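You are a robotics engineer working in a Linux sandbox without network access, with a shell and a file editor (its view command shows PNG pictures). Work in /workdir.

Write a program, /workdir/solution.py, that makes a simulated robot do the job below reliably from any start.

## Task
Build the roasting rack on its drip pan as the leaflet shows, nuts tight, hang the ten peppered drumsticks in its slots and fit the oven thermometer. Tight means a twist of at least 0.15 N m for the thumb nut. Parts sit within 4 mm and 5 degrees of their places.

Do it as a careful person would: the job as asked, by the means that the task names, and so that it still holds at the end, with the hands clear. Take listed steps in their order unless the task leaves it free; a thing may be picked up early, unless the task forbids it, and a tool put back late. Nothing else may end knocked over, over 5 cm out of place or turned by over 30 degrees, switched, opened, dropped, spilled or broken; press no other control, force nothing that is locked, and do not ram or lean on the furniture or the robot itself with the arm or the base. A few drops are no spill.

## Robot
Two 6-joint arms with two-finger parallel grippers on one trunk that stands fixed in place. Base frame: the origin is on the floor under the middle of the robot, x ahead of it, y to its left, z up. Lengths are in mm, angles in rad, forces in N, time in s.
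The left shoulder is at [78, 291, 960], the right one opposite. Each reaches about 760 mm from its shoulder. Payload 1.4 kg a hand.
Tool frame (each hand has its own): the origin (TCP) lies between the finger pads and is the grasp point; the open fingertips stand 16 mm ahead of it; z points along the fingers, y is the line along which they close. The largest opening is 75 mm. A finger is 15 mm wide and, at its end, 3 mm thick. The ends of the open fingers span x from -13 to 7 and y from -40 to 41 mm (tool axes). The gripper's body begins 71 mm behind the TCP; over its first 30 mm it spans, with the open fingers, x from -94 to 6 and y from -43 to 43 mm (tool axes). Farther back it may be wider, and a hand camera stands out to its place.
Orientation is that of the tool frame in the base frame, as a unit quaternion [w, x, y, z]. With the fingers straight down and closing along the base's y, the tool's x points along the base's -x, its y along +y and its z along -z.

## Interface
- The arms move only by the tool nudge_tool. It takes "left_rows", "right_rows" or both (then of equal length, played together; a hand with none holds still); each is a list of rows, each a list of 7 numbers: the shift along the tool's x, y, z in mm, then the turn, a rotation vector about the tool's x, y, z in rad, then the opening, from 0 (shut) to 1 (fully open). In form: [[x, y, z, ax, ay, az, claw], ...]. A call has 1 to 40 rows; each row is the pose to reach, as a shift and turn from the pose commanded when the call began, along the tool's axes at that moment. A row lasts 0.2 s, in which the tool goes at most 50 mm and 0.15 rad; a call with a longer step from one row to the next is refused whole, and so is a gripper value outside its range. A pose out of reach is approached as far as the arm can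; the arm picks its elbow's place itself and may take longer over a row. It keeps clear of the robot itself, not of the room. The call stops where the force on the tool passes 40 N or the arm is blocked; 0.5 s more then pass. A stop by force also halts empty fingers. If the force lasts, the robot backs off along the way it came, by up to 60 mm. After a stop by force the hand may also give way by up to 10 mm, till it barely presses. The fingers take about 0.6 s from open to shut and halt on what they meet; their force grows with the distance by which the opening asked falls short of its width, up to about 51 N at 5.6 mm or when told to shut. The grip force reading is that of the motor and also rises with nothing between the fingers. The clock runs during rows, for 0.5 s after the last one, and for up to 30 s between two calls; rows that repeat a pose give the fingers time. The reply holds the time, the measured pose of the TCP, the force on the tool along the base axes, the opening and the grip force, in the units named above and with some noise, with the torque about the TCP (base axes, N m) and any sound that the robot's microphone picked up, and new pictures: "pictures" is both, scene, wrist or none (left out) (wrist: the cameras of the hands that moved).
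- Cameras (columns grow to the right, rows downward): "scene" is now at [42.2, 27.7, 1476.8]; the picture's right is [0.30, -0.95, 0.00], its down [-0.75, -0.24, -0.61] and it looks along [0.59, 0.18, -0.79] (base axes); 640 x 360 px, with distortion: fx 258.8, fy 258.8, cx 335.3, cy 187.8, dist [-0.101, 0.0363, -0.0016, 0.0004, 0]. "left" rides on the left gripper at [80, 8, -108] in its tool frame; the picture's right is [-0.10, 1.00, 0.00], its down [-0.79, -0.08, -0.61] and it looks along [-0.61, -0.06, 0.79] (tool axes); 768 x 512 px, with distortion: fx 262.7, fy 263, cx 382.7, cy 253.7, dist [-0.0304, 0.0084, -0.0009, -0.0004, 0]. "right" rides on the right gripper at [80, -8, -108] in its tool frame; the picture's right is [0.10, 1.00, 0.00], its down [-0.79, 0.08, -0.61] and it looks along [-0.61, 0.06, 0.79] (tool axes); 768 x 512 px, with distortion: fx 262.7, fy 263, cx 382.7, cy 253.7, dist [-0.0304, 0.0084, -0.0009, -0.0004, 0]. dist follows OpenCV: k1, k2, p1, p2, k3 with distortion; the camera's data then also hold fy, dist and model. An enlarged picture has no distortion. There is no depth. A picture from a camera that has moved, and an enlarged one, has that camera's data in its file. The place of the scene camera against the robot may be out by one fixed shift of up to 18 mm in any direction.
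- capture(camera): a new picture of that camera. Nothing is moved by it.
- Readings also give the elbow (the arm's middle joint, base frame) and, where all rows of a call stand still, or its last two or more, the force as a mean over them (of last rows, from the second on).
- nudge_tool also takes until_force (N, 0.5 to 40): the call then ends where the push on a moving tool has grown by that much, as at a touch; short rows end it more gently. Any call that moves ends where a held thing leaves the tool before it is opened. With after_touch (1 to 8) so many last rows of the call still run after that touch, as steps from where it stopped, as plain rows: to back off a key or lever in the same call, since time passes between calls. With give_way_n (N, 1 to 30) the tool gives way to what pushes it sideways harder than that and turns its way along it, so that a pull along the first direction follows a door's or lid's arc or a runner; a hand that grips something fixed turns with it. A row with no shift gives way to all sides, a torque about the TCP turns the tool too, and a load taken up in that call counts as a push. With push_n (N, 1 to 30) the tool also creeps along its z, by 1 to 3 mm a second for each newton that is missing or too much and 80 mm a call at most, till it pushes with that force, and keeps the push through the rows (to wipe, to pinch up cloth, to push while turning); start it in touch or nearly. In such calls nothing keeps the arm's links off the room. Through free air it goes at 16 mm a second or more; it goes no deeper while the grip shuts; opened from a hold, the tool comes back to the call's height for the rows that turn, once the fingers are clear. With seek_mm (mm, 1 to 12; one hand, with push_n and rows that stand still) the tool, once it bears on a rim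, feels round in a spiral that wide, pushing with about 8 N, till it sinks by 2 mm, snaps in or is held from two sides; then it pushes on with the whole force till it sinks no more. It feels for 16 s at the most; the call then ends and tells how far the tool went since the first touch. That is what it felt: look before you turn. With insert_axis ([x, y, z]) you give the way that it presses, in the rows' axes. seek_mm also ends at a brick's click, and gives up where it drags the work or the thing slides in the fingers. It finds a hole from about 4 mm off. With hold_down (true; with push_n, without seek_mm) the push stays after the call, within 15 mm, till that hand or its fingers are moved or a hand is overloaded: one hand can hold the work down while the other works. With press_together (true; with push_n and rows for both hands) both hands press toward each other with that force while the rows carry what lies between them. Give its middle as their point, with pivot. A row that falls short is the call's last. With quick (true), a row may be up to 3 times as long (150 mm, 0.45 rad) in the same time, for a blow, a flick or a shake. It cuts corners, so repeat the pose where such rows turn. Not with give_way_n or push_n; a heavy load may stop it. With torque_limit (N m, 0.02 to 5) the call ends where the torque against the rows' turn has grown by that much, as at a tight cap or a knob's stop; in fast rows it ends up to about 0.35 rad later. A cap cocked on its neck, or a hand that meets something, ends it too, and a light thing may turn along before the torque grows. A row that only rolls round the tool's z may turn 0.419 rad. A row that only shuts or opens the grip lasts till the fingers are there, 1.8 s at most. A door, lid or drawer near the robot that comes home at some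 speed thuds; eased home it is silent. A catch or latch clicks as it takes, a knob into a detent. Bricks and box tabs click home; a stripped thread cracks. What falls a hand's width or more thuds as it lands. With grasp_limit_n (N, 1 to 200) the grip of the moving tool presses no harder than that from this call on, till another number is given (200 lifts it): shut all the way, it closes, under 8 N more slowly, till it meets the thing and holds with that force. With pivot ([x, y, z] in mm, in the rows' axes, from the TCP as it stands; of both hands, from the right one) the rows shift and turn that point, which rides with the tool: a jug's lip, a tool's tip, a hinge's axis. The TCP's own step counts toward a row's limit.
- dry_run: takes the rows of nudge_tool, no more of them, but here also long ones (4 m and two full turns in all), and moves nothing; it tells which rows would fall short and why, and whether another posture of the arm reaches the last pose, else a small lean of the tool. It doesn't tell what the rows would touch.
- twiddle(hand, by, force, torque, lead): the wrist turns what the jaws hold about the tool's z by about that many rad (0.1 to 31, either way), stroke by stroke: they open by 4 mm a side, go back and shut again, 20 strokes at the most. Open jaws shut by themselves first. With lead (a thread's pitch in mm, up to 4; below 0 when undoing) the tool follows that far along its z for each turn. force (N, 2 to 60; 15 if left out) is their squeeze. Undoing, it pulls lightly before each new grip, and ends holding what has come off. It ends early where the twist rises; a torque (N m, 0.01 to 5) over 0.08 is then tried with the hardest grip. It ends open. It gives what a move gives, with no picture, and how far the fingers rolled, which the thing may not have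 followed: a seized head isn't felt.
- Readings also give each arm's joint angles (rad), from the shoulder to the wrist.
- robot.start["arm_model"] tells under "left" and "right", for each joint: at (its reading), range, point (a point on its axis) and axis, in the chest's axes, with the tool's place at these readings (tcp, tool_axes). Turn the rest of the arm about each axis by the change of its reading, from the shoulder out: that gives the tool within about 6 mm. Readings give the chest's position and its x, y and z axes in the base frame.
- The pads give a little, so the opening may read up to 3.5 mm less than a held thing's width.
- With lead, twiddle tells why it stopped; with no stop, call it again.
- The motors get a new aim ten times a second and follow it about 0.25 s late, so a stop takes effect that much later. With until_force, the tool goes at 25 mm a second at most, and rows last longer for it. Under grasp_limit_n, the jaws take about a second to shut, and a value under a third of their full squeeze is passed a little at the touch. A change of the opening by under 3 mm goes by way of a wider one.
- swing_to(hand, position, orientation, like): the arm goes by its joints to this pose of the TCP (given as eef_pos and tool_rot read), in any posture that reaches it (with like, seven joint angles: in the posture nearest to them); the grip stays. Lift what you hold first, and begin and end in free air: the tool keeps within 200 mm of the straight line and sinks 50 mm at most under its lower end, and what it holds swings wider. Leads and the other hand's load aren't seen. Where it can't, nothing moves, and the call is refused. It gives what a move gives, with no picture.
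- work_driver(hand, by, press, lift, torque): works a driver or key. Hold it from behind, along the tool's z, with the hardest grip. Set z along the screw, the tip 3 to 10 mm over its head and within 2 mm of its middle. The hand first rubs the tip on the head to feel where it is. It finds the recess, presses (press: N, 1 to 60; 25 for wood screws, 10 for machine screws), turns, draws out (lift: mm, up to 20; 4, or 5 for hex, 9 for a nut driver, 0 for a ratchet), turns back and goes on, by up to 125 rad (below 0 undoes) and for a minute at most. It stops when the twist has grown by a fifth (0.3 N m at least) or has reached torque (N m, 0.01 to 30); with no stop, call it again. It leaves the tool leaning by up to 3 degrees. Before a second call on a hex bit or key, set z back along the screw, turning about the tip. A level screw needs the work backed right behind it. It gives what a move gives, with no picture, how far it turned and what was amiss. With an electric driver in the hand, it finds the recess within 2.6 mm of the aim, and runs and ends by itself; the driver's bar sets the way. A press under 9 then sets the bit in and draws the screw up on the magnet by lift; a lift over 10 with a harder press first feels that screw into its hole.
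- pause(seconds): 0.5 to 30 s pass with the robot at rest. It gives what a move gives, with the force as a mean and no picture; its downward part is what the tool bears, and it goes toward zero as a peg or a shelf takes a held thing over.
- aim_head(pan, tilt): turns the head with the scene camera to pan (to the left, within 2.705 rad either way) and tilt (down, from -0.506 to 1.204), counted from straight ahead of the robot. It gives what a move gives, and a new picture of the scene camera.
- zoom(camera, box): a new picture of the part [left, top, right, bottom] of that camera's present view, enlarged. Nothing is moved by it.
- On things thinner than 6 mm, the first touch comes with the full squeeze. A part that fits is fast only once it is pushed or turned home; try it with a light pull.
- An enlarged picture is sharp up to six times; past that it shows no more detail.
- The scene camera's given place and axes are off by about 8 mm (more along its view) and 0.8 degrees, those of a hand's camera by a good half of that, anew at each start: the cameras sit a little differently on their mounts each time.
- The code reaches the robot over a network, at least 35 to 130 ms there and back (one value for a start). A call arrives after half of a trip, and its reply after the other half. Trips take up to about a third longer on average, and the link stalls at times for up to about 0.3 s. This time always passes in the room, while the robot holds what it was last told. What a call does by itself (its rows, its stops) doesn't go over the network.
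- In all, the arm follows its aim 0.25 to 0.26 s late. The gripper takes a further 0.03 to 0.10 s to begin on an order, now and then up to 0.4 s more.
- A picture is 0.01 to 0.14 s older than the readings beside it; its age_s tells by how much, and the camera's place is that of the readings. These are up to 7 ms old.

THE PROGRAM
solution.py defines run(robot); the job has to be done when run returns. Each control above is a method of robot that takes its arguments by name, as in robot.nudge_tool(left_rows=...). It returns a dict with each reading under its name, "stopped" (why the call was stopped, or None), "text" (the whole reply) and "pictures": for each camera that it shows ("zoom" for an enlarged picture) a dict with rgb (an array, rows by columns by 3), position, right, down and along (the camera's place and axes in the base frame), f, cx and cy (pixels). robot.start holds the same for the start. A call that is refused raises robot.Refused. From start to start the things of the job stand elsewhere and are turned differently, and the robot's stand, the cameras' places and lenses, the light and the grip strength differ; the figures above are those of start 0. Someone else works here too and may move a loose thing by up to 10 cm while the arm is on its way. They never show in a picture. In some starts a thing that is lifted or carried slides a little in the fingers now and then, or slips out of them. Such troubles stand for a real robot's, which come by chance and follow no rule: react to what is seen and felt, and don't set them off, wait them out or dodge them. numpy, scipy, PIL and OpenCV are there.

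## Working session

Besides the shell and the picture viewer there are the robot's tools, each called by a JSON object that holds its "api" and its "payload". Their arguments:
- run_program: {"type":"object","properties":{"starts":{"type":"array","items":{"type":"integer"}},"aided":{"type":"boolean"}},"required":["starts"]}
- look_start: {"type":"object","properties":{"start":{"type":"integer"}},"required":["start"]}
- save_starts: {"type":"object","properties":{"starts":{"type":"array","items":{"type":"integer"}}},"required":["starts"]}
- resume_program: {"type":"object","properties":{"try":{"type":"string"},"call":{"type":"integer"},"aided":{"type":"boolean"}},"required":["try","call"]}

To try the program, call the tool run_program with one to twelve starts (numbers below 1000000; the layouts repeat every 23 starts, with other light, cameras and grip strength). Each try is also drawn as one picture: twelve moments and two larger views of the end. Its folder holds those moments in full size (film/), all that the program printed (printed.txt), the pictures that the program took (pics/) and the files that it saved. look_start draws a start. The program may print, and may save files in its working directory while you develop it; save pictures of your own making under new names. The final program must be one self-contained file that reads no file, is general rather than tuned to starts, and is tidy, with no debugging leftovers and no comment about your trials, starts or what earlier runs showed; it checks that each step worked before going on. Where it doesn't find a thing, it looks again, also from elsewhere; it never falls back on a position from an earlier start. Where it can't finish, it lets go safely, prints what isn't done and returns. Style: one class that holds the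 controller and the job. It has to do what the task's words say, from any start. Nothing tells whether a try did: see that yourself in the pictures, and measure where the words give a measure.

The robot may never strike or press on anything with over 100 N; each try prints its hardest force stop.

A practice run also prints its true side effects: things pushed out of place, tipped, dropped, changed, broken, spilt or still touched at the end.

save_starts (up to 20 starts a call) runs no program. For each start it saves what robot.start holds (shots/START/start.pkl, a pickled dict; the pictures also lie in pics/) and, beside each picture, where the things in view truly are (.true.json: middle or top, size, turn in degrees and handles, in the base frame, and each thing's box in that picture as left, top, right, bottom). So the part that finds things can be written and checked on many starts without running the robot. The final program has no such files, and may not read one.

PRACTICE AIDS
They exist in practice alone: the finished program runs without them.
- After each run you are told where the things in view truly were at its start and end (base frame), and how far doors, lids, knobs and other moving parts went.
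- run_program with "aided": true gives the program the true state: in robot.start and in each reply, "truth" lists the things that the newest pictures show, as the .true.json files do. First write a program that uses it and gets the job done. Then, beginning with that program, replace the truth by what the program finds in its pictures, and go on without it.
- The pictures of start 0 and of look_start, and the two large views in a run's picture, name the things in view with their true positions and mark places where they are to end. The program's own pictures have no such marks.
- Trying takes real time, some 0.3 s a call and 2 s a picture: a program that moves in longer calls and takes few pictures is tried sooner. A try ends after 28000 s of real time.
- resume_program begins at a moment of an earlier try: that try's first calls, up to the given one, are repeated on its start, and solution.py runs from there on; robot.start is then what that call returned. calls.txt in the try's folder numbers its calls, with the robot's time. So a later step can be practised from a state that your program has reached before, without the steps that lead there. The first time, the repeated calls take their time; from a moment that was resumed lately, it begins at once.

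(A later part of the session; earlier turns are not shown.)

```bash
cd /workdir/src; cat h_job.py z_run.py; cd ../dev; cat dbg.py x11.py mk.py ed.py
```

```text
    # The job

    def get_ready(self):
        """Finds the kit and measures the errors of both arms."""
        self.parts, self.obstacles = [], {}
        for hand in HANDS:
            pose = self.tool(hand)
            pose[2, 3] = max(pose[2, 3], 1005)
            self.slide(hand, pose, step=30)
        self.park()
        self.find_site()
        self.place_room()
        self.overview((PLATE, DRUMSTICK, LEG, POST, THERMOMETER))
        self.obstacles["unexplored"] = [block((-210, -600, 700), (600, 600, 920))]
        for hand in HANDS:
            self.calibrate(hand)
            self.park()
        del self.obstacles["unexplored"]
        self.place_room()

    def push_in(self, kind, goal):
        """Fits a leg, a nut or the thermometer, which go into their places from above."""
        hand, tool = self.bring(kind, goal)
        self.mate(hand, goal, tool)
        self.confirm(self.let_go(hand, goal, fitted=True), goal)

    def fit_plate(self, goal):
        """Puts the plate over the four studs, with the head's camera watching it; where a stud stops it, it is tried elsewhere."""
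        on_studs, misses = shifted(goal, STUD_LENGTH * UP), []
        hand, tool = self.bring(PLATE, goal)
        self.travel(hand, shifted(self.carrying(hand, on_studs, tool), 24 * UP))
        view = self.face(RACK)
        self.sight_plate(hand, view)
        for _ in range(25):
            aim = nudged(on_studs, best_guess(self.random, goal[:3, 3] - view.pose[:3, 3], HOLES, misses))
            for _ in range(4):
                tool = self.carrying(hand, aim, tool)
                self.settle(hand, shifted(tool, 5 * UP), 0, tries=1)
                holes = self.sight_plate(hand, view)
                if np.linalg.norm((holes - placed(aim, HOLES) - 5 * UP) * [1, 1, 0.2], axis=1).max() < 0.75:
                    break
            misses.append((holes - placed(on_studs, HOLES))[:, :2])
            self.plumb(hand, tool, 5, -10)
            if self.sight_plate(hand, view)[:, 2].max() < on_studs[2, 3] - 5:
                self.plumb(hand, tool, -10, -STUD_LENGTH - 6, step=4)
                self.confirm(self.let_go(hand, goal, fitted=True), goal)
                self.forget(self.known(THERMOMETER))
                return
            self.plumb(hand, tool, -10, 14, step=5)
        raise Trouble("the plate does not go over the studs")

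    def hang_drumstick(self, goal):
        """Gets a drumstick to hang straight, slides its shank into the slot from the side, and sets its knuckle down on the plate."""
        hand, tool = self.bring(DRUMSTICK, goal)
        arm, outward = self.arms[hand], np.array([0, np.sign(goal[1, 3]), 0])
        if np.linalg.norm(self.held(hand)[:3, 3] - goal[:3, 3]) < 35:
            tool = self.carrying(hand, goal, self.tool(hand))
        else:
            tool = self.straightened(hand, goal, tool)
            self.glide(hand, shifted(tool, 62 * outward + 10 * UP))
            if (tool @ arm.hold)[2, 2] < np.cos(8 * DEG):
                for squeeze in (LOOSE_SQUEEZE, LOOSE_SQUEEZE, DRUMSTICK.squeeze):
                    self.set_jaws(hand, 0, squeeze)
            tool = self.straightened(hand, goal, tool)
            self.slide(hand, shifted(tool, 36 * outward + 10 * UP), step=8)
        self.slide(hand, shifted(tool, 8 * UP), step=6)
        self.look(hand)
        # Let go, a drumstick that hangs askew slides toward its thick end; any drumstick tends to slide outward.
        tool = shifted(tool, 20 * (tool @ arm.hold)[:3, 2] * [1, 1, 0] - 0.7 * outward)
        self.settle(hand, shifted(tool, 1.5 * UP), 1.0, [knuckle_of(arm.hold)], height=0.5)
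        self.check_grip(hand)
        self.confirm(self.let_go(hand, frame(goal[:3, 3], spin(2, heading_of(tool))), fitted=True), goal)

    def done(self, kind, goal):
        part = self.occupant(kind, goal)
        return part is not None and (kind is not NUT or part.tight)

    def fit(self, kind, goal):
        """Does one step of the leaflet."""
        if kind in (PLATE, DRUMSTICK, THERMOMETER) and self.missing(kind):
            self.reclaim(kind, goal)
        if not self.occupant(kind, goal):
            self.find((NUT, THERMOMETER) if kind is NUT else (kind,))
            if kind is PLATE:
                self.fit_plate(goal)
            elif kind is DRUMSTICK:
                self.hang_drumstick(goal)
            else:
                self.push_in(kind, shifted(goal, THREAD_LENGTH * UP) if kind is NUT else goal)
        if kind is NUT:
            self.tighten(self.occupant(NUT, goal), goal)

    def inspect(self):
        """Looks over the finished rack; a part that is not in its place goes off the record of what is done."""
        for kind, goal in STEPS[len(CORNERS):]:
            self.confirm(self.occupant(kind, goal), goal)
        self.park()

    def insist(self, step, *arguments):
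        """Does a step, and after a trouble clears the hands and does it again."""
        for arm in self.arms.values():
            arm.spurned = []
        for attempts_left in reversed(range(ATTEMPTS)):
            try:
                return step(*arguments)
            except self.troubles:
                self.recover()
                if not attempts_left:
                    raise

    def complete(self):
        for kind, goal in STEPS:
            if not self.done(kind, goal):
                self.insist(self.fit, kind, goal)

    def work(self):
        try:
            self.insist(self.get_ready)
            self.complete()
            for _ in range(ATTEMPTS):
                with suppress(*self.troubles):
                    self.inspect()
                    print("The rack is built, with its nuts tight, the drumsticks hung and the thermometer fitted.")
                    return
                self.complete()
            raise Trouble("the rack does not pass its last inspection")
        except self.troubles as trouble:
            left = [kind.name for kind, goal in STEPS if not self.done(kind, goal)]
            print("Stopped, since %s. Not done: %s." % (trouble, ", ".join("%d %s" % (left.count(name), name) for name in dict.fromkeys(left))))


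def run(robot):
    RackBuilder(robot).work()

import pickle, base64, zlib, time, traceback, os
np.set_printoptions(precision=1,suppress=True,linewidth=170)
LAY={0: [440, 495, 635, -286], 1: [440, 395, 609, -346], 2: [440, 495, 635, -196], 3: [440, 395, 619, -311], 4: [440, 445, 530, -255], 5: [490, 495, 289, -444], 6: [390, 395, 541, -346], 7: [390, 495, 269, -222], 8: [490, 395, 669, -457], 9: [490, 395, 657, -372], 10: [490, 345, 781, -470], 11: [490, 345, 324, -424], 12: [490, 295, 326, -383], 13: [490, 395, 496, -505], 14: [440, 345, 269, -382], 15: [490, 295, 571, -380], 16: [490, 345, 766, -437], 17: [490, 395, 683, -329], 18: [390, 445, 606, -130], 19: [490, 345, 670, -356], 20: [440, 395, 568, -503], 21: [490, 395, 338, -317], 22: [390, 445, 557, -348]}
LAST=['']
def _logged(f):
    def g(*a,**k):
        r=f(*a,**k); LAST[0]='%d %.2f'%(r.hits,r.share); return r
    return g
fit_edges=_logged(fit_edges); refit=_logged(refit)
class TimeUp(BaseException): pass
class Debug(RackBuilder):
    cap=1e9; keeping=True
    def layout(s):
        k=np.array([v for nm in('plate','therm') for v in ([t['centre'] for t in s.truth if nm in t['name']]+[[np.nan]*3])[0][:2]])
        n=min(LAY,key=lambda n:np.nansum(np.abs(k-LAY[n]))); return n if np.nansum(np.abs(k-LAY[n]))<6 else -1
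    def __init__(s,robot):
        s.n=0; s.t=0; s.tag=''; s.pending=[]; s.logf=open('log.txt','w'); os.makedirs('v',exist_ok=True); s.truth={}; s.true_pan=None
        if robot.start['t']<1:
            RackBuilder.__init__(s,robot)
            for t in s.truth:
                if 'plate' in t['name']: s.true_pan=np.array([t['centre'][0],t['centre'][1]-365,0])
        s.robot=robot; s.troubles=(Trouble,robot.Refused)
        for st in RESUME:
            st=pickle.loads(zlib.decompress(base64.b64decode(st)))
            if all(np.linalg.norm(st['arms'][h].read[:3,3]-robot.start[h+'_eef_pos'])<1.5 for h in HANDS) and abs(st['t']-robot.start['t'])<60:
                s.__dict__.update(st); s.note(robot.start); s.say('resumed at',s.n)
                for p in s.parts: p.kind=globals()[p.kind.upper()]
                break
        else:
            assert not RESUME or robot.start['t']<1,'no state'
    def say(s,*a):
        print('[%d %.0fs]'%(s.n,s.t),*a,file=s.logf,flush=True)
    def note(s,r):
        s.t=r.get('t',s.t)
        if r.get('truth'): s.truth=r['truth']
        return RackBuilder.note(s,r)
    def call(s,control,**k):
        s.flush()
        if s.t>s.cap: raise TimeUp
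        try: r=RackBuilder.call(s,control,**k)
        except s.robot.Refused as e: s.say('  REFUSED',control,str(e)[:200]); raise
        s.n+=1
        extra=[l[:230] for l in r['text'].split('\n') if l and not l.startswith(('t:','left_','right_','chest','head','left joints allow','right joints allow','picture','Picture'))]
        if control not in('capture','zoom','aim_head') and (r.get('stopped') or extra): s.say('  !',control,extra or r.get('stopped'))
        return r
    def keep(s,v,cam):
        if s.keeping: s.pending.append((v,cam,s.n,s.tag))
        return v
    def flush(s):
        for v,cam,n,tag in s.pending:
            d=dict(png=cv2.imencode('.jpg',v.image[...,::-1],[1,95])[1],focal=v.focal,centre=v.centre,pose=v.pose,cam=cam,tag=tag,t=s.t,gains=s.gains[cam],mask=None if v.mask is None else cv2.imencode('.png',v.mask)[1])
            if cam in HANDS: a=s.arms[cam]; d.update(tool=s.tool(cam),width=a.width,hold=None if a.part is None else (a.part.kind.name,inverse(s.tool(cam))@s.held(cam)))
            d['parts']=[(p.kind.name,p.pose) for p in s.parts if p.pose is not None]; d['extra']=getattr(v,'extra',[])
            pickle.dump(d,open('v/%04d.pkl'%n,'wb'))
        s.pending=[]
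    def mark(s,kind,pose):
        if s.pending: s.pending[-1][0].extra=getattr(s.pending[-1][0],'extra',[])+[(kind.name,pose)]
    def picture(s,c): return s.keep(RackBuilder.picture(s,c),c)
    def enlarged(s,c,*a,**k): return s.keep(RackBuilder.enlarged(s,c,*a,**k),c)
    def panorama(s,*a,**k): return s.keep(RackBuilder.panorama(s,*a,**k),'scene')
    def desc(s,k,p): return '%s t%.0f y%.0f'%(middle_of(k,p).round(1),np.arccos(np.clip(p[2,2],-1,1))/DEG,np.arctan2(p[1,2],p[0,2])/DEG)
    def hl(s,T): return 'h%d l%d r%d'%(heading_of(T)/DEG,np.arctan2(-T[2,0],-T[2,2])/DEG,np.arcsin(T[2,1])/DEG)
    def overview(s,kinds):
        RackBuilder.overview(s,kinds)
        for k in kinds: s.say('stock',k.name,' '.join(s.desc(k,p.pose) for p in s.known(k)))
    def take_stock(s,view,kind,spots):
        m=s.missing(kind); RackBuilder.take_stock(s,view,kind,spots)
        if m!=s.missing(kind) and view.image.shape[1]==768: s.say('  hand found',kind.name,s.desc(kind,s.parts[-1].pose))
    def balance(s,c,v): RackBuilder.balance(s,c,v); s.say('gains',c,(s.gains[c]*100).round())
    def follow_pan(s,m): RackBuilder.follow_pan(s,m); p=inverse(s.mat); s.say('PAN',m[:2,3],'%.2f'%(turn_of(m[:3,:3])[2]/DEG),'total',p[:2,3],'%.2f'%(turn_of(p[:3,:3])[2]/DEG))
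    def face(s,p): return s.keep(RackBuilder.face(s,p),'scene')
    def reclaim(s,k,g): s.say('  reclaim?'); RackBuilder.reclaim(s,k,g)
    def aim_hand(s,p,*a):
        h=RackBuilder.aim_hand(s,p,*a); s.say('  aim_hand',np.round(p),h); return h
    def fit(s,kind,place):
        s.tag=kind.name; s.say('STEP',kind.name,place[:3,3]); RackBuilder.fit(s,kind,place)
    def pick_up(s,move):
        part=move.part
        s.say('PICK',move.hand,part.kind.name,s.desc(part.kind,part.pose),'at',move.height,'d%.0f'%np.linalg.norm(placed(part.pose,[move.height*UP])[0]-move.tool[:3,3]),s.hl(move.tool),'->',move.place[:3,3].round(),'t%d'%(np.arccos(np.clip(move.place[2,2],-1,1))/DEG),s.hl(move.end))
        r=RackBuilder.pick_up(s,move); s.rep(move.hand,'  picked %s'%r); return r
    def close_look(s,hand,part):
        r=RackBuilder.close_look(s,hand,part); s.say('  close',r,s.desc(part.kind,part.pose)); return r
    def check_hold(s,hand,*a,**k):
        h=inverse(s.tool(hand))@s.held(hand); v=RackBuilder.check_hold(s,hand,*a,**k); p=s.arms[hand].hold; d=difference(p,h); kind=s.arms[hand].part.kind
        s.mark(kind,s.tool(hand)@p); s.say('  hold',LAST[0],d[:3],d[3:]/DEG,'w',s.arms[hand].width,'tilt %.1f'%(np.arccos(np.clip((s.tool(hand)@p)[2,2],-1,1))/DEG)); return v
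    def straightened(s,hand,goal,tool):
        r=RackBuilder.straightened(s,hand,goal,tool); s.say('  straight',s.hl(tool),'->',s.hl(r),'askew %.1f'%(np.arccos(min(1,(r@s.arms[hand].hold)[2,2]))/DEG),'kn',knuckle_of(s.arms[hand].hold)); return r
    def plumb(s,hand,tool,a,b,*r,**k):
        A=s.arms[hand]; pt=A.hold[:,3]; p0=((s.tool(hand)-tool)@pt)[:3]
        RackBuilder.plumb(s,hand,tool,a,b,*r,**k)
        if b<a: s.say('  plumb %.0f>%.0f'%(a,b),'aim',(tool@pt)[:2],'from',p0,'to',((s.tool(hand)-tool)@pt)[:3],'F',A.force.round())
    def sight_mouth(s,hand,view,place):
        p=RackBuilder.sight_mouth(s,hand,view,place); s.say('  mouth',LAST[0],(p-place)[:3,3])
        if s.pending: s.pending[-1][0].extra=[('mouth '+s.arms[hand].part.kind.name,p)]
        return p
    def true(s,name,near=None):
        out=[(placed(s.mat,[np.array(t['centre'])-s.true_pan])[0].round(1).tolist(),t['yaw'],t['tilt']) for t in s.truth if name in t['name']] if s.true_pan is not None else []
        return out if near is None else sorted(out,key=lambda o:np.linalg.norm(o[0]-near))[:1]
    def sight_plate(s,hand,view):
        pose=s.held(hand); r=RackBuilder.sight_plate(s,hand,view); p=s.held(hand); d=difference(p,pose); s.mark(PLATE,p)
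        s.say('  plate',LAST[0],p[:3,3],(turn_of(p[:3,:3])/DEG*100).round()/100,'moved',d[:3],d[3:]/DEG,'top %.1f'%(r[:,2].max()-923)); return r
    def sight_fitted(s,part,camera,view):
        f=RackBuilder.sight_fitted(s,part,camera,view); s.mark(part.kind,f.pose); d=difference(f.pose,part.pose)
        s.say('  fitted',part.kind.name,camera,'%.2f'%f.score,f.pose[:3,3],'off',d[:3],d[3:]/DEG,'TRUE',s.true(part.kind.name,part.pose[:3,3])); return f
    def learn_errors(s,hand,slopes,fit):
        T=s.tool(hand); RackBuilder.learn_errors(s,hand,slopes,fit); d=difference(s.tool(hand),T)
        s.say('  look',hand,fit.hits,'%.2f'%fit.share,d[:3],d[3:]/DEG)
    def look(s,hand,*a,**k):
        v=RackBuilder.look(s,hand,*a,**k)
        if not v.matched: s.say('  look',hand,'UNMATCHED')
        return v
    def settle(s,hand,goal,tol,tips=((0,0,10),),**k):
        n=s.n; RackBuilder.settle(s,hand,goal,tol,tips,**k)
        if tol and s.n-n>1: s.say('  settle',s.n-n,(placed(s.tool(hand),tips)-placed(goal,tips))[0])
    def recover(s):
        tb=traceback.format_exc().split('\n'); s.say('RECOVER',tb[-2],[l.split(', in ')[-1] for l in tb if ', in ' in l]); RackBuilder.recover(s)
    def stroke_plan(s,nut,seat):
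        p=RackBuilder.stroke_plan(s,nut,seat); s.say('  strokes',p.hand,'lean %d from %d span %d'%(p.lean/DEG,p.first/DEG,(p.first-p.last)/DEG)); return p
    def run_down(s,plan,nut):
        s.rounds=[]; z=nut.pose[2,3]
        try: RackBuilder.run_down(s,plan,nut)
        finally: s.say('  run %.1f>%.1f'%(z,nut.pose[2,3]),' | '.join(s.rounds[::2]),'BACK',' | '.join(s.rounds[1::2][-2:]))
    def test_stroke(s,plan,idle=None):
        s.rounds=[]; r=RackBuilder.test_stroke(s,plan,idle); s.say('  test','idle' if idle is None else (r[-1]-idle[len(r)-1]).round(2),' | '.join(s.rounds[:-1])); return r
    def go_round(s,plan,start,end,step,**k):
        RackBuilder.go_round(s,plan,start,end,step,**k); a=s.arms[plan.hand]; tool=s.tool(plan.hand)
        aside=np.linalg.norm((tool - nut_holds(plan.seat, heading_of(tool), plan.lean))[:2] @ [-2, 0, 9, 1])
        s.rounds.append('T%d l%.0f a%.0f w%.0f'%(a.torque[2]*100,(heading_of(tool)-end+np.pi)%(2*np.pi)/DEG-180,aside,a.width))
    def rep(s,hand,tag,goal=None):
        a=s.arms[hand]; T=s.tool(hand); d=None if goal is None else difference(T,goal)
        s.say(tag,hand,T[:3,3],*(() if goal is None else ('off',d[:3],d[3:]/DEG)),'F',a.force,'w',a.width)
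    def checkpoint(s,name):
        s.call('pause',seconds=0.5)
        st={k:v for k,v in s.__dict__.items() if k not in('robot','logf','pending','truth','troubles','cap')}
        for p in s.parts: p.kind=p.kind.name
        blob=pickle.dumps(st)
        for p in s.parts: p.kind=globals()[p.kind.upper()]
        open('cp_%s.txt'%name,'w').write(base64.b64encode(zlib.compress(blob)).decode()); s.say('CHECKPOINT',name,s.n)
    def steps(s,steps):
        for kind,place in steps:
            if not s.done(kind,place): s.insist(s.fit,kind,place)
def run(robot):
    t0=time.time(); s=Debug(robot)
    try: experiment(s)
    except TimeUp: s.say('TIME UP')
    except Exception:
        s.say(traceback.format_exc()); print(traceback.format_exc()[-300:])
    s.flush(); s.say('END real %.0f cpu %.0f'%(time.time()-t0,time.process_time()))
def experiment(s):
    s.say('layout',s.layout()); s.cap=3700
    fit=s.fit; made=set()
    def fit_with_checkpoints(kind,goal):
        name={'nut':'plate','drumstick':'nuts','thermometer':'hung'}.get(kind.name)
        if name and name not in made: made.add(name); s.__dict__.pop('fit'); s.checkpoint(name); s.fit=fit_with_checkpoints
        fit(kind,goal)
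    s.fit=fit_with_checkpoints
    try: s.work()
    finally:
        s.cap=1e9; s.face(RACK); s.say('FINAL',s.true('drum'),s.true('therm'),s.true('nut'),s.true('leg'),s.true('plate')); print([k.name for k,g in STEPS if not s.done(k,g)])
import sys,glob
src=''.join(open(f).read() for f in sorted(glob.glob('/workdir/src/[a-y]_*.py')))
if len(sys.argv)==1: out=src+open('/workdir/src/z_run.py').read()
else:
    st=[open(f).read() for p in sys.argv[2:] for f in glob.glob('/workdir/runs/'+p)]
    out=src+'RESUME=%r\n'%st+open('/workdir/dev/dbg.py').read()+open('/workdir/dev/'+sys.argv[1]).read()
compile(out,'solution.py','exec'); open('/workdir/solution.py','w').write(out)
import time; print(time.strftime('%H:%M'),len(out.split('\n')),'lines')
def sub(f,a,b,cnt=1):
    f='/workdir/src/'+f if '/' not in f else f
    s=open(f).read(); assert a in s,(f,a); open(f,'w').write(s.replace(a,b) if cnt==0 else s.replace(a,b,cnt))
def swap(f,start,end,new):
    f='/workdir/src/'+f if '/' not in f else f
    s=open(f).read(); i=s.index(start); j=s.index(end,i+1) if end else len(s); open(f,'w').write(s[:i]+new+s[j:])
```

```bash
cd /workdir/runs; ls -d 020_*; for r in 020_start63 020_start51; do echo == $r; grep -E "STEP nut|strokes|  run |  test|RECOVER|fitted nut|PAN" $r/log.txt | cut -c1-420 | head -34; done
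```

```text
020_start46
020_start50
020_start51
020_start53
020_start55
020_start56
020_start58
020_start62
020_start63
020_start64
020_start77
020_start88
== 020_start63
[226 386s] STEP nut [143.  45. 907.]
[278 514s]   fitted nut scene 0.48 [142.3  46.  913.6] off [-0.7  1.   0.3] [-0. -0. -0.] TRUE []
[278 514s]   strokes left lean 50 from 5 span 63
[287 534s]   test idle T9 l0 a1 w42 | T11 l0 a2 w42 | T9 l-0 a1 w42
[369 814s]   run 913.3>906.6 T14 l0 a1 w23 | T12 l0 a0 w22 | T14 l0 a0 w23 | T15 l-0 a1 w23 | T12 l0 a1 w22 | T13 l-0 a1 w23 | T13 l0 a1 w22 | T12 l0 a1 w22 | T12 l-0 a1 w23 | T12 l0 a1 w22 | T13 l-0 a1 w22 | T6 l0 a0 w23 | T14 l-0 a0 w22 | T10 l0 a1 w22 | T16 l0 a1 w23 | T9 l0 a0 w22 | T15 l0 a0 w22 | T11 l0 a1 w23 | T11 l-0 a1 w23 | T18 l-0 a1 w22 | T12 l0 a1 w23 | T8 l0 a1 w22 | T19 l0 a1 w22 | T15 l0 a1 w23 | T12
[373 822s]   test 0.47 T56 l2 a1 w23
[378 830s]   fitted nut scene 0.48 [143.2  45.5 906.8] off [ 0.2  0.5 -0.2] [ 0. -0. -0.] TRUE []
[378 830s] STEP nut [143. -45. 907.]
[445 947s] PAN [-0.9 -1.7] -0.70 total [-0.9 -1.7] -0.70
[472 995s]   fitted nut scene 0.46 [143.3 -44.1 914. ] off [0.3 0.9 0.7] [-0. -0.  0.] TRUE []
[472 995s]   strokes right lean 50 from 60 span 66
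[481 1016s]   test idle T8 l-0 a1 w42 | T14 l0 a1 w42 | T11 l0 a0 w42
[558 1246s]   run 913.3>906.8 T20 l1 a6 w22 | T13 l1 a4 w24 | T17 l1 a4 w22 | T17 l1 a4 w24 | T16 l0 a3 w22 | T12 l0 a4 w24 | T14 l0 a3 w22 | T14 l1 a4 w23 | T7 l1 a3 w22 | T15 l0 a2 w22 | T19 l0 a3 w24 | T15 l1 a4 w22 | T2 l0 a3 w23 | T19 l1 a3 w22 | T12 l0 a3 w23 | T17 l1 a3 w23 | T10 l0 a1 w22 | T18 l0 a2 w23 | T13 l1 a0 w22 | T15 l1 a2 w23 | T15 l0 a1 w22 | T12 l1 a2 w23 | T14 l1 a2 w22 | T18 l0 a2 w23 | T15 l1 a
[558 1246s] RECOVER <run_path>.Trouble: the fingers miss a nut ['insist', 'fit_with_checkpoints', 'fit', 'fit', 'tighten', 'run_down', 'run_down', 'check_nut_grip']
[564 1257s] PAN [-0.6 -0.2] -0.76 total [-1.5 -1.9] -1.45
[564 1257s] STEP nut [143. -45. 907.]
[564 1257s]   strokes right lean 50 from 61 span 66
[572 1274s]   test idle T8 l0 a1 w42 | T12 l0 a2 w42 | T12 l0 a2 w42
[574 1280s]   run 906.8>906.6 T23 l1 a1 w23 BACK T-10 l-0 a1 w42
[578 1288s]   test 0.4 T48 l2 a2 w22
[583 1296s]   fitted nut scene 0.45 [143.6 -44.6 907.3] off [0.6 0.4 0.3] [ 0. -0.  0.] TRUE []
[583 1296s] STEP nut [-143.   45.  907.]
[589 1307s] RECOVER <run_path>.Trouble: the right arm was stopped: it cannot get there ['insist', 'fit_with_checkpoints', 'fit', 'fit', 'push_in', 'bring', 'pick_up', 'pick_up', 'slide', 'follow', 'send']
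[593 1312s] STEP nut [-143.   45.  907.]
[628 1369s]   fitted nut scene 0.52 [-142.3   47.9  914.8] off [0.7 2.9 1.5] [-0.  0.  0.] TRUE []
[628 1369s]   strokes left lean 0 from 56 span 185
[636 1386s]   test idle T6 l0 a1 w42 | T0 l0 a3 w42 | T6 l0 a1 w42
[692 1517s]   run 913.3>906.2 T9 l-0 a1 w22 | T10 l0 a1 w22 | T5 l0 a1 w22 | T10 l0 a1 w22 | T9 l1 a2 w22 | T10 l0 a2 w22 | T9 l1 a2 w22 | T7 l0 a2 w22 | T8 l1 a3 w22 | T9 l0 a4 w22 | T7 l1 a4 w22 | T26 l2 a2 w22 | T17 l1 a2 w22 | T18 l1 a2 w22 BACK T-7 l-0 a1 w42 | T-4 l-0 a2 w42
[696 1524s]   test 0.32 T38 l3 a2 w22
[701 1531s]   fitted nut scene 0.51 [-142.6   44.7  907.4] off [ 0.4 -0.3  0.4] [ 0. -0. -0.] TRUE []
[701 1531s] STEP nut [-143.  -45.  907.]
[720 1584s] RECOVER <run_path>.Trouble: no nut is within reach ['insist', 'fit_with_checkpoints', 'fit', 'fit', 'push_in', 'bring', 'next_move', 'clearing_move']
[723 1589s] STEP nut [-143.  -45.  907.]
[779 1656s]   fitted nut scene 0.52 [-142.4  -43.9  913.5] off [0.6 1.1 0.2] [-0. -0. -0.] TRUE []
== 020_start51
[131 261s] RECOVER <run_path>.Trouble: a pose is out of the left arm's reach ['insist', 'fit_with_checkpoints', 'fit', 'fit', 'push_in', 'mate', 'glide', 'travel']
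[241 476s] RECOVER <run_path>.Trouble: a leg slipped out of the fingers ['insist', 'fit_with_checkpoints', 'fit', 'fit', 'push_in', 'bring', 'pick_up', 'pick_up', 'check_grip']
[307 567s] RECOVER <run_path>.Trouble: a leg is no longer where it was ['insist', 'fit_with_checkpoints', 'fit', 'fit', 'push_in', 'bring', 'pick_up', 'pick_up', 'close_look', 'close_look']
[338 603s] RECOVER <run_path>.Trouble: a leg is no longer where it was ['insist', 'fit_with_checkpoints', 'fit', 'fit', 'push_in', 'bring', 'pick_up', 'pick_up', 'close_look', 'close_look']
[377 652s] RECOVER <run_path>.Trouble: a leg is no longer where it was ['insist', 'fit_with_checkpoints', 'fit', 'fit', 'push_in', 'bring', 'pick_up', 'pick_up', 'close_look', 'close_look']
[427 732s] PAN [ 0.5 38.3] 2.38 total [ 0.5 38.3] 2.38
[427 732s] RECOVER <run_path>.Trouble: the pan has been pushed ['insist', 'fit_with_checkpoints', 'fit', 'fit', 'find', 'look', 'look', 'survey']
[430 739s] PAN [ 1.9 -0.7] -0.56 total [ 2.4 37.7] 1.82
[432 741s] PAN [-0.1 -5.9] -0.58 total [ 2.5 31.8] 1.25
[455 768s] PAN [ 1.  -1.6] -0.05 total [ 3.5 30.3] 1.20
[481 814s] PAN [ 1.5 -7.8] -0.38 total [ 5.1 22.4] 0.82
[481 814s] RECOVER <run_path>.Trouble: the pan has been pushed ['insist', 'fit_with_checkpoints', 'fit', 'fit', 'fit_plate', 'bring', 'pick_up', 'pick_up', 'close_look', 'close_look', 'look', 'look', 'survey']
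[484 819s] PAN [-4.9 -8.4] -0.61 total [ 0.3 14. ] 0.22
[488 827s] PAN [  0.1 -12.5] -0.48 total [0.5 1.5] -0.26
[488 827s] RECOVER <run_path>.Trouble: the pan has been pushed ['insist', 'fit_with_checkpoints', 'fit', 'fit', 'fit_plate', 'bring', 'pick_up', 'pick_up', 'close_look', 'close_look', 'look', 'look', 'survey']
[572 970s] STEP nut [143.  45. 907.]
[622 1048s]   fitted nut scene 0.05 [145.9  47.1 923.4] off [ 2.9  2.1 10.1] [ 0. -0. -0.] TRUE []
[627 1055s]   fitted nut left 0.54 [140.8  44.2 906.9] off [-2.2 -0.8 -6.4] [-0. -0.  0.] TRUE []
[627 1055s]   strokes left lean 50 from 6 span 63
[637 1072s]   test idle T14 l0 a0 w42 | T19 l0 a1 w42 | T6 l0 a2 w42
[654 1125s]   run 913.3>912.0 T10 l0 a1 w23 | T11 l0 a2 w22 | T10 l0 a2 w23 | T10 l-0 a2 w22 | T12 l0 a2 w23 | T8 l0 a2 w22 | T9 l0 a3 w23 | T11 l0 a2 w22 | T13 l-0 a2 w0 BACK T-18 l-0 a1 w42 | T-13 l0 a2 w42
[654 1125s] RECOVER <run_path>.Trouble: the fingers miss a nut ['insist', 'fit_with_checkpoints', 'fit', 'fit', 'tighten', 'run_down', 'run_down', 'check_nut_grip']
[659 1134s] STEP nut [143.  45. 907.]
[659 1134s]   strokes left lean 50 from 6 span 63
[670 1156s]   test idle T16 l-0 a1 w42 | T6 l-0 a3 w42 | T6 l-0 a3 w42
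[671 1161s]   run 912.0>912.0 T11 l0 a1 w0 BACK 
[671 1161s] RECOVER <run_path>.Trouble: the fingers miss a nut ['insist', 'fit_with_checkpoints', 'fit', 'fit', 'tighten', 'run_down', 'run_down', 'check_nut_grip']
[676 1170s] STEP nut [143.  45. 907.]
[676 1170s]   strokes left lean 50 from 6 span 63
[687 1192s]   test idle T9 l-0 a3 w42 | T9 l0 a2 w42 | T10 l0 a2 w42
[688 1196s]   run 912.0>912.0 T11 l0 a2 w0 BACK 
[688 1196s] RECOVER <run_path>.Trouble: the fingers miss a nut ['insist', 'fit_with_checkpoints', 'fit', 'fit', 'tighten', 'run_down', 'run_down', 'check_nut_grip']
[693 1205s] STEP nut [143.  45. 907.]
[693 1205s]   strokes left lean 50 from 6 span 63
```

```bash
cd /workdir/runs; for r in 020_start46 020_start53 020_start77 020_start55 020_start88; do echo == $r $(head -1 $r/log.txt); awk '/STEP drumstick/{f=1} /STEP thermo/{f=0} f' $r/log.txt | grep -E "PICK|RECOVER|straight" | sed -e "s/<run_path>.Trouble://; s/'insist', 'fit_with_checkpoints', 'fit', 'fit', //; s/drumstick //; s/ at 8.0 d8//; s/ 907.\]/]/; s/kn \[.*//" | awk '/straight/{printf " | ask %s", $NF; next} {printf "\n%s", $0}' | cut -c1-175 | head -24; done
```

```text
== 020_start46 [0 0s] layout 0

[766 1683s] PICK left [-142.5  231.5  768.3] t93 y-86 h-86 l26 r0 -> [108.  44.] t0 h-37 l29 r0 | ask 0.0 | ask 0.0
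[789 1726s] PICK left [ -1.6 231.7 768.3] t93 y-88 h-88 l26 r0 -> [ 54.  44.] t0 h-82 l29 r0 | ask 0.0 | ask 0.1
[812 1770s] PICK left [ 75.9 231.5 768.3] t93 y-94 h-94 l26 r0 -> [  0.  44.] t0 h-90 l29 r0 | ask 0.4 | ask 0.3
[838 1818s] RECOVER  a sits 4.1 mm off its place ['hang_drumstick', 'confirm']
[841 1824s] PICK left [ -0.4  48.3 827.8] t0 y35 at 8.0 d11 h-90 l29 r0 -> [  0.  44.] t0 h-90 l29 r0
[860 1859s] PICK left [-63.5 231.6 768.3] t93 y-93 h-93 l26 r0 -> [-54.  44.] t0 h-90 l9 r0 | ask 0.0 | ask 0.2
[883 1902s] PICK left [135.2 232.3 768.3] t93 y-87 h-72 l27 r0 -> [-108.   44. ] t0 h-45 l9 r0 | ask 28.2 | ask 13.8
[916 1960s] RECOVER  a sits 3.1 mm off its place ['hang_drumstick', 'confirm']
[919 1965s] PICK left [-109.9   42.9  827.6] t0 y-157 at 8.0 d11 h-45 l29 r0 -> [-108.   44. ] t0 h-45 l29 r0
[938 1997s] PICK right [-140.6 -232.6  768.3] t93 y88 h87 l26 r0 -> [108. -44.] t0 h37 l40 r0 | ask 1.0 | ask 3.8
[963 2045s] PICK right [  -3.7 -232.2  768.3] t93 y87 h87 l26 r0 -> [ 54. -44.] t0 h75 l40 r0 | ask 0.5 | ask 0.3
[992 2098s] PICK right [ -62.9 -232.6  768.3] t93 y94 h94 l26 r0 -> [  0. -44.] t0 h75 l29 r0 | ask 0.0 | ask 0.0
[1021 2151s] RECOVER  a sits 3.6 mm off its place ['hang_drumstick', 'confirm']
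[1024 2157s] PICK left [ -3.4 -43.6 827.3] t0 y84 at 8.0 d11 h-90 l29 r0 -> [  0. -44.] t0 h-90 l29 r0
[1044 2194s] PICK right [  73.6 -232.2  768.3] t93 y93 h93 l26 r0 -> [-54. -44.] t0 h90 l29 r0 | ask 0.1 | ask 0.2
[1069 2240s] PICK right [ 132.6 -231.9  768.3] t93 y86 h71 l37 r0 -> [-108.  -44. ] t0 h45 l20 r0 | ask 16.4 | ask 14.0
[1099 2296s] RECOVER  the pan has been pushed ['hang_drumstick', 'confirm', 'rack_view', 'survey']
[1339 2858s] RECOVER  no is in sight ['hang_drumstick', 'bring', 'next_move']
[1417 3005s] RECOVER  no is in sight ['hang_drumstick', 'bring', 'next_move']
[1491 3146s] RECOVER  no is in sight ['hang_drumstick', 'bring', 'next_move']
[1569 3289s] RECOVER  no is in sight ['hang_drumstick', 'bring', 'next_move']
[1645 3429s] RECOVER  no is in sight ['hang_drumstick', 'bring', 'next_move']
[1721 3570s] RECOVER  no is in sight ['hang_drumstick', 'bring', 'next_move']
== 020_start53 [0 0s] layout 7

[820 1726s] PICK left [133.6 231.  768.3] t93 y-87 h-86 l27 r0 -> [108.  44.] t0 h-37 l29 r0
[823 1732s] RECOVER  a is no longer where it was ['hang_drumstick', 'bring', 'pick_up', 'pick_up', 'close_look', 'close_look']
[840 1743s] PICK left [-142.5  230.3  768.3] t93 y-86 h-86 l27 r0 -> [108.  44.] t0 h-37 l29 r0 | ask 0.3 | ask 0.2
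[864 1795s] PICK left [ -2.4 230.7 768.3] t93 y-88 h-88 l27 r0 -> [ 54.  44.] t0 h-90 l29 r0 | ask 0.0 | ask 0.1
[888 1839s] PICK left [ 74.9 230.5 768.3] t93 y-95 h-94 l27 r0 -> [  0.  44.] t0 h-90 l20 r0 | ask 0.0 | ask 0.0
[910 1878s] PICK left [-64.1 230.4 768.3] t93 y-93 h-93 l27 r0 -> [-54.  44.] t0 h-90 l9 r0 | ask 0.1 | ask 0.0
[936 1924s] PICK right [-140.  -231.1  768.3] t93 y88 h87 l26 r0 -> [-108.   44. ] t0 h45 l40 r0 | ask 5.0 | ask 0.1
[961 1978s] PICK right [  -3.  -231.1  768.3] t93 y87 h87 l26 r0 -> [108. -44.] t0 h37 l40 r0 | ask 0.7 | ask 0.1
[985 2025s] PICK right [ -62.1 -231.5  768.3] t93 y94 h94 l26 r0 -> [ 54. -44.] t0 h90 l40 r0 | ask 0.1 | ask 0.4
[1011 2072s] PICK right [  74.6 -231.5  768.3] t93 y94 h93 l26 r0 -> [  0. -44.] t0 h90 l29 r0 | ask 0.6 | ask 0.4
[1041 2126s] PICK right [ 133.7 -231.1  768.3] t93 y87 h86 l26 r0 -> [-54. -44.] t0 h90 l29 r0 | ask 0.1 | ask 0.0
[1075 2187s] RECOVER  a is not in its place ['hang_drumstick', 'confirm']
[1092 2196s] RECOVER  no is within reach ['hang_drumstick', 'bring', 'next_move', 'clearing_move']
[1108 2205s] PICK left [146.9 217.  768.3] t93 y-93 h-93 l26 r0 -> [-54. -44.] t0 h-90 l20 r0
[1113 2217s] PICK left [128.2 229.3 768.9] t94 y-86 h-85 l25 r-1 -> [-54. -44.] t0 h-90 l20 r0 | ask 0.6 | ask 3.0
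[1142 2278s] RECOVER  a sits 3.8 mm off its place ['hang_drumstick', 'confirm']
[1154 2294s] RECOVER  a sits 4.4 mm off its place ['reclaim', 'reclaim', 'confirm']
[1157 2300s] PICK right [-52.7 -49.4 828.1] t1 y101 at 8.0 d11 h90 l29 r0 -> [-54. -44.] t0 h90 l29 r0
[1184 2344s] RECOVER  a sits 3.6 mm off its place ['hang_drumstick', 'confirm']
[1187 2350s] PICK right [-53.7 -41.1 828.3] t0 y-166 at 8.0 d11 h90 l29 r0 -> [-54. -44.] t0 h90 l29 r0
[1212 2385s] RECOVER  no is within reach ['hang_drumstick', 'bring', 'next_move', 'clearing_move']
[1321 2583s] RECOVER  no is in sight ['hang_drumstick', 'bring', 'next_move']
[1403 2735s] RECOVER  no is in sight ['hang_drumstick', 'bring', 'next_move']
== 020_start77 [0 0s] layout 8

[980 1973s] PICK left [-143.2  231.2  768.3] t93 y-86 h-86 l27 r0 -> [108.  44.] t0 h-37 l40 r0 | ask 0.2 | ask 0.0
[1004 2018s] PICK left [ -2.6 231.5 768.3] t93 y-88 h-88 l27 r0 -> [ 54.  44.] t0 h-67 l29 r0 | ask 1.0 | ask 3.9
[1025 2054s] PICK left [-64.4 231.5 768.3] t93 y-93 h-93 l27 r0 -> [  0.  44.] t0 h-90 l29 r0 | ask 0.4 | ask 0.4
[1048 2096s] PICK left [ 74.5 231.4 768.3] t93 y-94 h-94 l27 r0 -> [-54.  44.] t0 h-90 l29 r0 | ask 0.0 | ask 0.0
[1073 2144s] PICK left [133.1 231.8 768.2] t93 y-87 h-71 l37 r0 -> [-108.   44. ] t0 h-45 l20 r0 | ask 13.1 | ask 6.8
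[1106 2200s] RECOVER  a is not in its place ['hang_drumstick', 'confirm']
[1126 2209s] PICK right [-140.1 -232.2  768.3] t93 y88 h88 l26 r0 -> [-108.   44. ] t0 h45 l29 r0 | ask 5.6 | ask 5.4
[1152 2268s] PICK right [  -3.3 -232.   768.3] t93 y87 h87 l26 r0 -> [108. -44.] t0 h37 l50 r0 | ask 0.7 | ask 0.0
[1175 2309s] PICK right [ -62.6 -232.   768.3] t93 y94 h94 l27 r0 -> [ 54. -44.] t0 h59 l40 r0 | ask 8.3 | ask 6.7
[1204 2354s] PICK right [  74.2 -231.9  768.3] t93 y94 h78 l27 r0 -> [  0. -44.] t0 h67 l29 r0 | ask 7.2 | ask 48.2
[1236 2408s] RECOVER  a sits 23.3 mm off its place ['hang_drumstick', 'confirm']
[1239 2415s] PICK right [ -4.3 -67.4 827.6] t0 y-12 at 8.0 d11 h75 l29 r0 -> [  0. -44.] t0 h67 l29 r0
[1260 2451s] RECOVER  a sits 4.1 mm off its place ['hang_drumstick', 'confirm']
[1263 2457s] PICK right [ -3.5 -42.2 827.1] t0 y-30 at 8.0 d11 h67 l29 r0 -> [  0. -44.] t0 h67 l29 r0
[1286 2496s] PICK right [ 133.4 -231.7  768.3] t93 y87 h59 l47 r-1 -> [-54. -44.] t0 h90 l29 r0
[1291 2504s] RECOVER  a is no longer where it was ['hang_drumstick', 'bring', 'pick_up', 'pick_up', 'close_look', 'close_look']
[1311 2516s] PICK right [ 141.3 -247.7  768.3] t93 y89 h62 l47 r-1 -> [-54. -44.] t0 h90 l29 r0
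[1316 2528s] PICK right [ 132.5 -234.3  769. ] t94 y86 h58 l45 r-1 -> [-54. -44.] t0 h90 l29 r0
[1321 2532s] RECOVER  a is no longer where it was ['hang_drumstick', 'bring', 'pick_up', 'pick_up', 'close_look', 'close_look']
[1341 2545s] RECOVER  no is within reach ['hang_drumstick', 'bring', 'next_move', 'clearing_move']
[1375 2591s] RECOVER  no is within reach ['hang_drumstick', 'bring', 'next_move', 'clearing_move']
[1410 2635s] RECOVER  no is within reach ['hang_drumstick', 'bring', 'next_move', 'clearing_move']
[1436 2662s] RECOVER  no is within reach ['hang_drumstick', 'bring', 'next_move', 'clearing_move']
== 020_start55 [0 0s] layout 9

[866 1987s] PICK left [-142.9  230.6  768.3] t93 y-86 h-86 l27 r0 -> [108.  44.] t0 h-37 l40 r0 | ask 0.0 | ask 0.0
[889 2030s] PICK left [ -2.7 231.1 768.3] t93 y-88 h-88 l27 r0 -> [ 54.  44.] t0 h-59 l29 r0 | ask 0.2 | ask 0.0
[916 2080s] PICK left [-64.4 230.8 768.3] t93 y-93 h-93 l27 r0 -> [  0.  44.] t0 h-90 l29 r0 | ask 0.0 | ask 0.1
[940 2126s] PICK left [ 74.7 230.9 768.3] t93 y-94 h-94 l27 r0 -> [-54.  44.] t0 h-90 l29 r0 | ask 0.2 | ask 0.8
[963 2170s] PICK left [133.  231.1 768.2] t93 y-87 h-71 l47 r0 -> [-108.   44. ] t0 h-45 l20 r0
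[968 2178s] RECOVER  a is no longer where it was ['hang_drumstick', 'bring', 'pick_up', 'pick_up', 'close_look', 'close_look']
[982 2189s] PICK right [-140.3 -231.4  768.3] t93 y88 h87 l26 r0 -> [-108.   44. ] t0 h45 l29 r0 | ask 0.1
[993 2218s] RECOVER  no free way for the right arm ['hang_drumstick', 'glide', 'travel', 'route', 'route']
[1012 2243s] PICK right [-142.8 -230.7  768.3] t93 y87 h87 l26 r0 -> [-108.   44. ] t0 h22 l29 r0 | ask 0.1
[1020 2266s] RECOVER  no free way for the right arm ['hang_drumstick', 'glide', 'travel', 'route', 'route']
[1039 2289s] PICK right [  -3.5 -231.5  768.3] t93 y87 h87 l26 r0 -> [-108.   44. ] t0 h45 l29 r0 | ask 0.1
[1048 2314s] RECOVER  no free way for the right arm ['hang_drumstick', 'glide', 'travel', 'route', 'route']
[1056 2335s] PICK right [ -62.9 -231.3  768.3] t93 y94 h94 l27 r0 -> [-108.   44. ] t0 h0 l40 r0 | ask 1.1
[1067 2354s] RECOVER  no free way for the right arm ['hang_drumstick', 'glide', 'travel', 'route', 'route']
[1075 2374s] PICK right [  -4.6 -232.5  768.2] t94 y86 h86 l26 r0 -> [-108.   44. ] t0 h52 l29 r0 | ask 4.7 | ask 0.6
[1098 2427s] PICK right [-139.6 -229.7  767.8] t94 y89 h88 l26 r0 -> [108. -44.] t0 h37 l40 r0 | ask 4.2 | ask 2.7
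[1125 2474s] PICK right [ -66.  -231.5  767.1] t94 y93 h93 l26 r-1 -> [ 54. -44.] t0 h67 l40 r0 | ask 0.4 | ask 0.4
[1151 2520s] PICK right [  74.4 -231.7  768.3] t93 y94 h93 l37 r0 -> [  0. -44.] t0 h75 l29 r0 | ask 0.3 | ask 0.7
[1181 2572s] PICK right [ 133.4 -231.8  768.3] t93 y86 h71 l47 r0 -> [-54. -44.] t0 h90 l29 r0 | ask 17.0 | ask 37.1
[1217 2631s] RECOVER  a sits 15.6 mm off its place ['hang_drumstick', 'confirm']
[1220 2637s] PICK right [-55.9 -59.4 827.8] t1 y-153 at 8.0 d11 h90 l29 r0 -> [-54. -44.] t0 h90 l29 r0
[1241 2673s] RECOVER  no is within reach ['hang_drumstick', 'bring', 'next_move', 'clearing_move']
[1332 2861s] RECOVER  no is in sight ['hang_drumstick', 'bring', 'next_move']
== 020_start88 [0 0s] layout 19

[822 1883s] PICK left [-142.3  231.9  768.3] t93 y-86 h-86 l26 r0 -> [108.  44.] t0 h-37 l40 r0 | ask 3.3 | ask 3.0
[845 1928s] PICK left [ -1.6 232.2 768.3] t93 y-88 h-88 l27 r0 -> [ 54.  44.] t0 h-67 l40 r0 | ask 0.7 | ask 0.7
[872 1981s] RECOVER  a sits 2.8 mm off its place ['hang_drumstick', 'confirm']
[875 1988s] PICK left [ 52.   42.7 826.7] t0 y174 at 8.0 d10 h-67 l40 r0 -> [ 54.  44.] t0 h-67 l40 r0
[895 2027s] PICK left [-71.1 234.2 768.3] t93 y-92 h-91 l27 r0 -> [  0.  44.] t0 h-75 l29 r0 | ask 0.0 | ask 0.1
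[923 2079s] PICK left [ 67.7 237.3 768.3] t93 y-93 h-77 l27 r0 -> [-54.  44.] t0 h-90 l29 r0 | ask 12.4 | ask 13.0
[956 2138s] RECOVER  a sits 7.8 mm off its place ['hang_drumstick', 'confirm']
[959 2145s] PICK left [-52.9  50.8 828.3] t1 y128 at 8.0 d11 h-90 l29 r0 -> [-54.  44.] t0 h-90 l29 r0
[981 2182s] RECOVER  a sits 3.4 mm off its place ['hang_drumstick', 'confirm']
[984 2190s] PICK left [-55.   41.5 826.7] t0 y-153 at 8.0 d11 h-90 l29 r0 -> [-54.  44.] t0 h-90 l29 r0
[1003 2225s] PICK left [126.2 239.  768.3] t93 y-85 h-70 l47 r0 -> [-108.   44. ] t0 h-45 l20 r0
[1008 2233s] RECOVER  a is no longer where it was ['hang_drumstick', 'bring', 'pick_up', 'pick_up', 'close_look', 'close_look']
[1028 2246s] PICK right [-136.5 -231.5  768.3] t93 y89 h89 l26 r0 -> [-108.   44. ] t0 h45 l29 r0 | ask 0.0
[1036 2272s] RECOVER  no free way for the right arm ['hang_drumstick', 'glide', 'travel', 'route', 'route']
[1061 2297s] PICK right [-137.  -230.8  768.4] t93 y89 h88 l27 r0 -> [-108.   44. ] t0 h14 l29 r0 | ask 0.3
[1069 2326s] RECOVER  no free way for the right arm ['hang_drumstick', 'glide', 'travel', 'route', 'route']
[1094 2350s] PICK right [   0.4 -228.3  768.3] t93 y89 h88 l27 r0 -> [-108.   44. ] t0 h29 l20 r0 | ask 0.1 | ask 0.0
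[1134 2414s] PICK right [ -59.  -229.6  768.3] t93 y95 h95 l27 r0 -> [108. -44.] t0 h37 l40 r0 | ask 0.5 | ask 0.0
[1176 2472s] PICK right [-143.3 -224.3  766.8] t93 y85 h84 l26 r1 -> [ 54. -44.] t0 h75 l40 r0
[1179 2486s] PICK right [-141.  -224.7  768.5] t93 y85 h84 l27 r0 -> [ 54. -44.] t0 h75 l40 r0 | ask 0.5 | ask 0.5
[1217 2526s] PICK right [  77.5 -226.1  768.3] t93 y95 h94 l26 r0 -> [  0. -44.] t0 h90 l29 r0 | ask 0.1 | ask 0.0
[1259 2588s] PICK right [ 140.9 -222.3  768.3] t93 y88 h73 l47 r0 -> [-54. -44.] t0 h90 l29 r0
[1264 2605s] RECOVER  a is no longer where it was ['hang_drumstick', 'bring', 'pick_up', 'pick_up', 'close_look', 'close_look']
```

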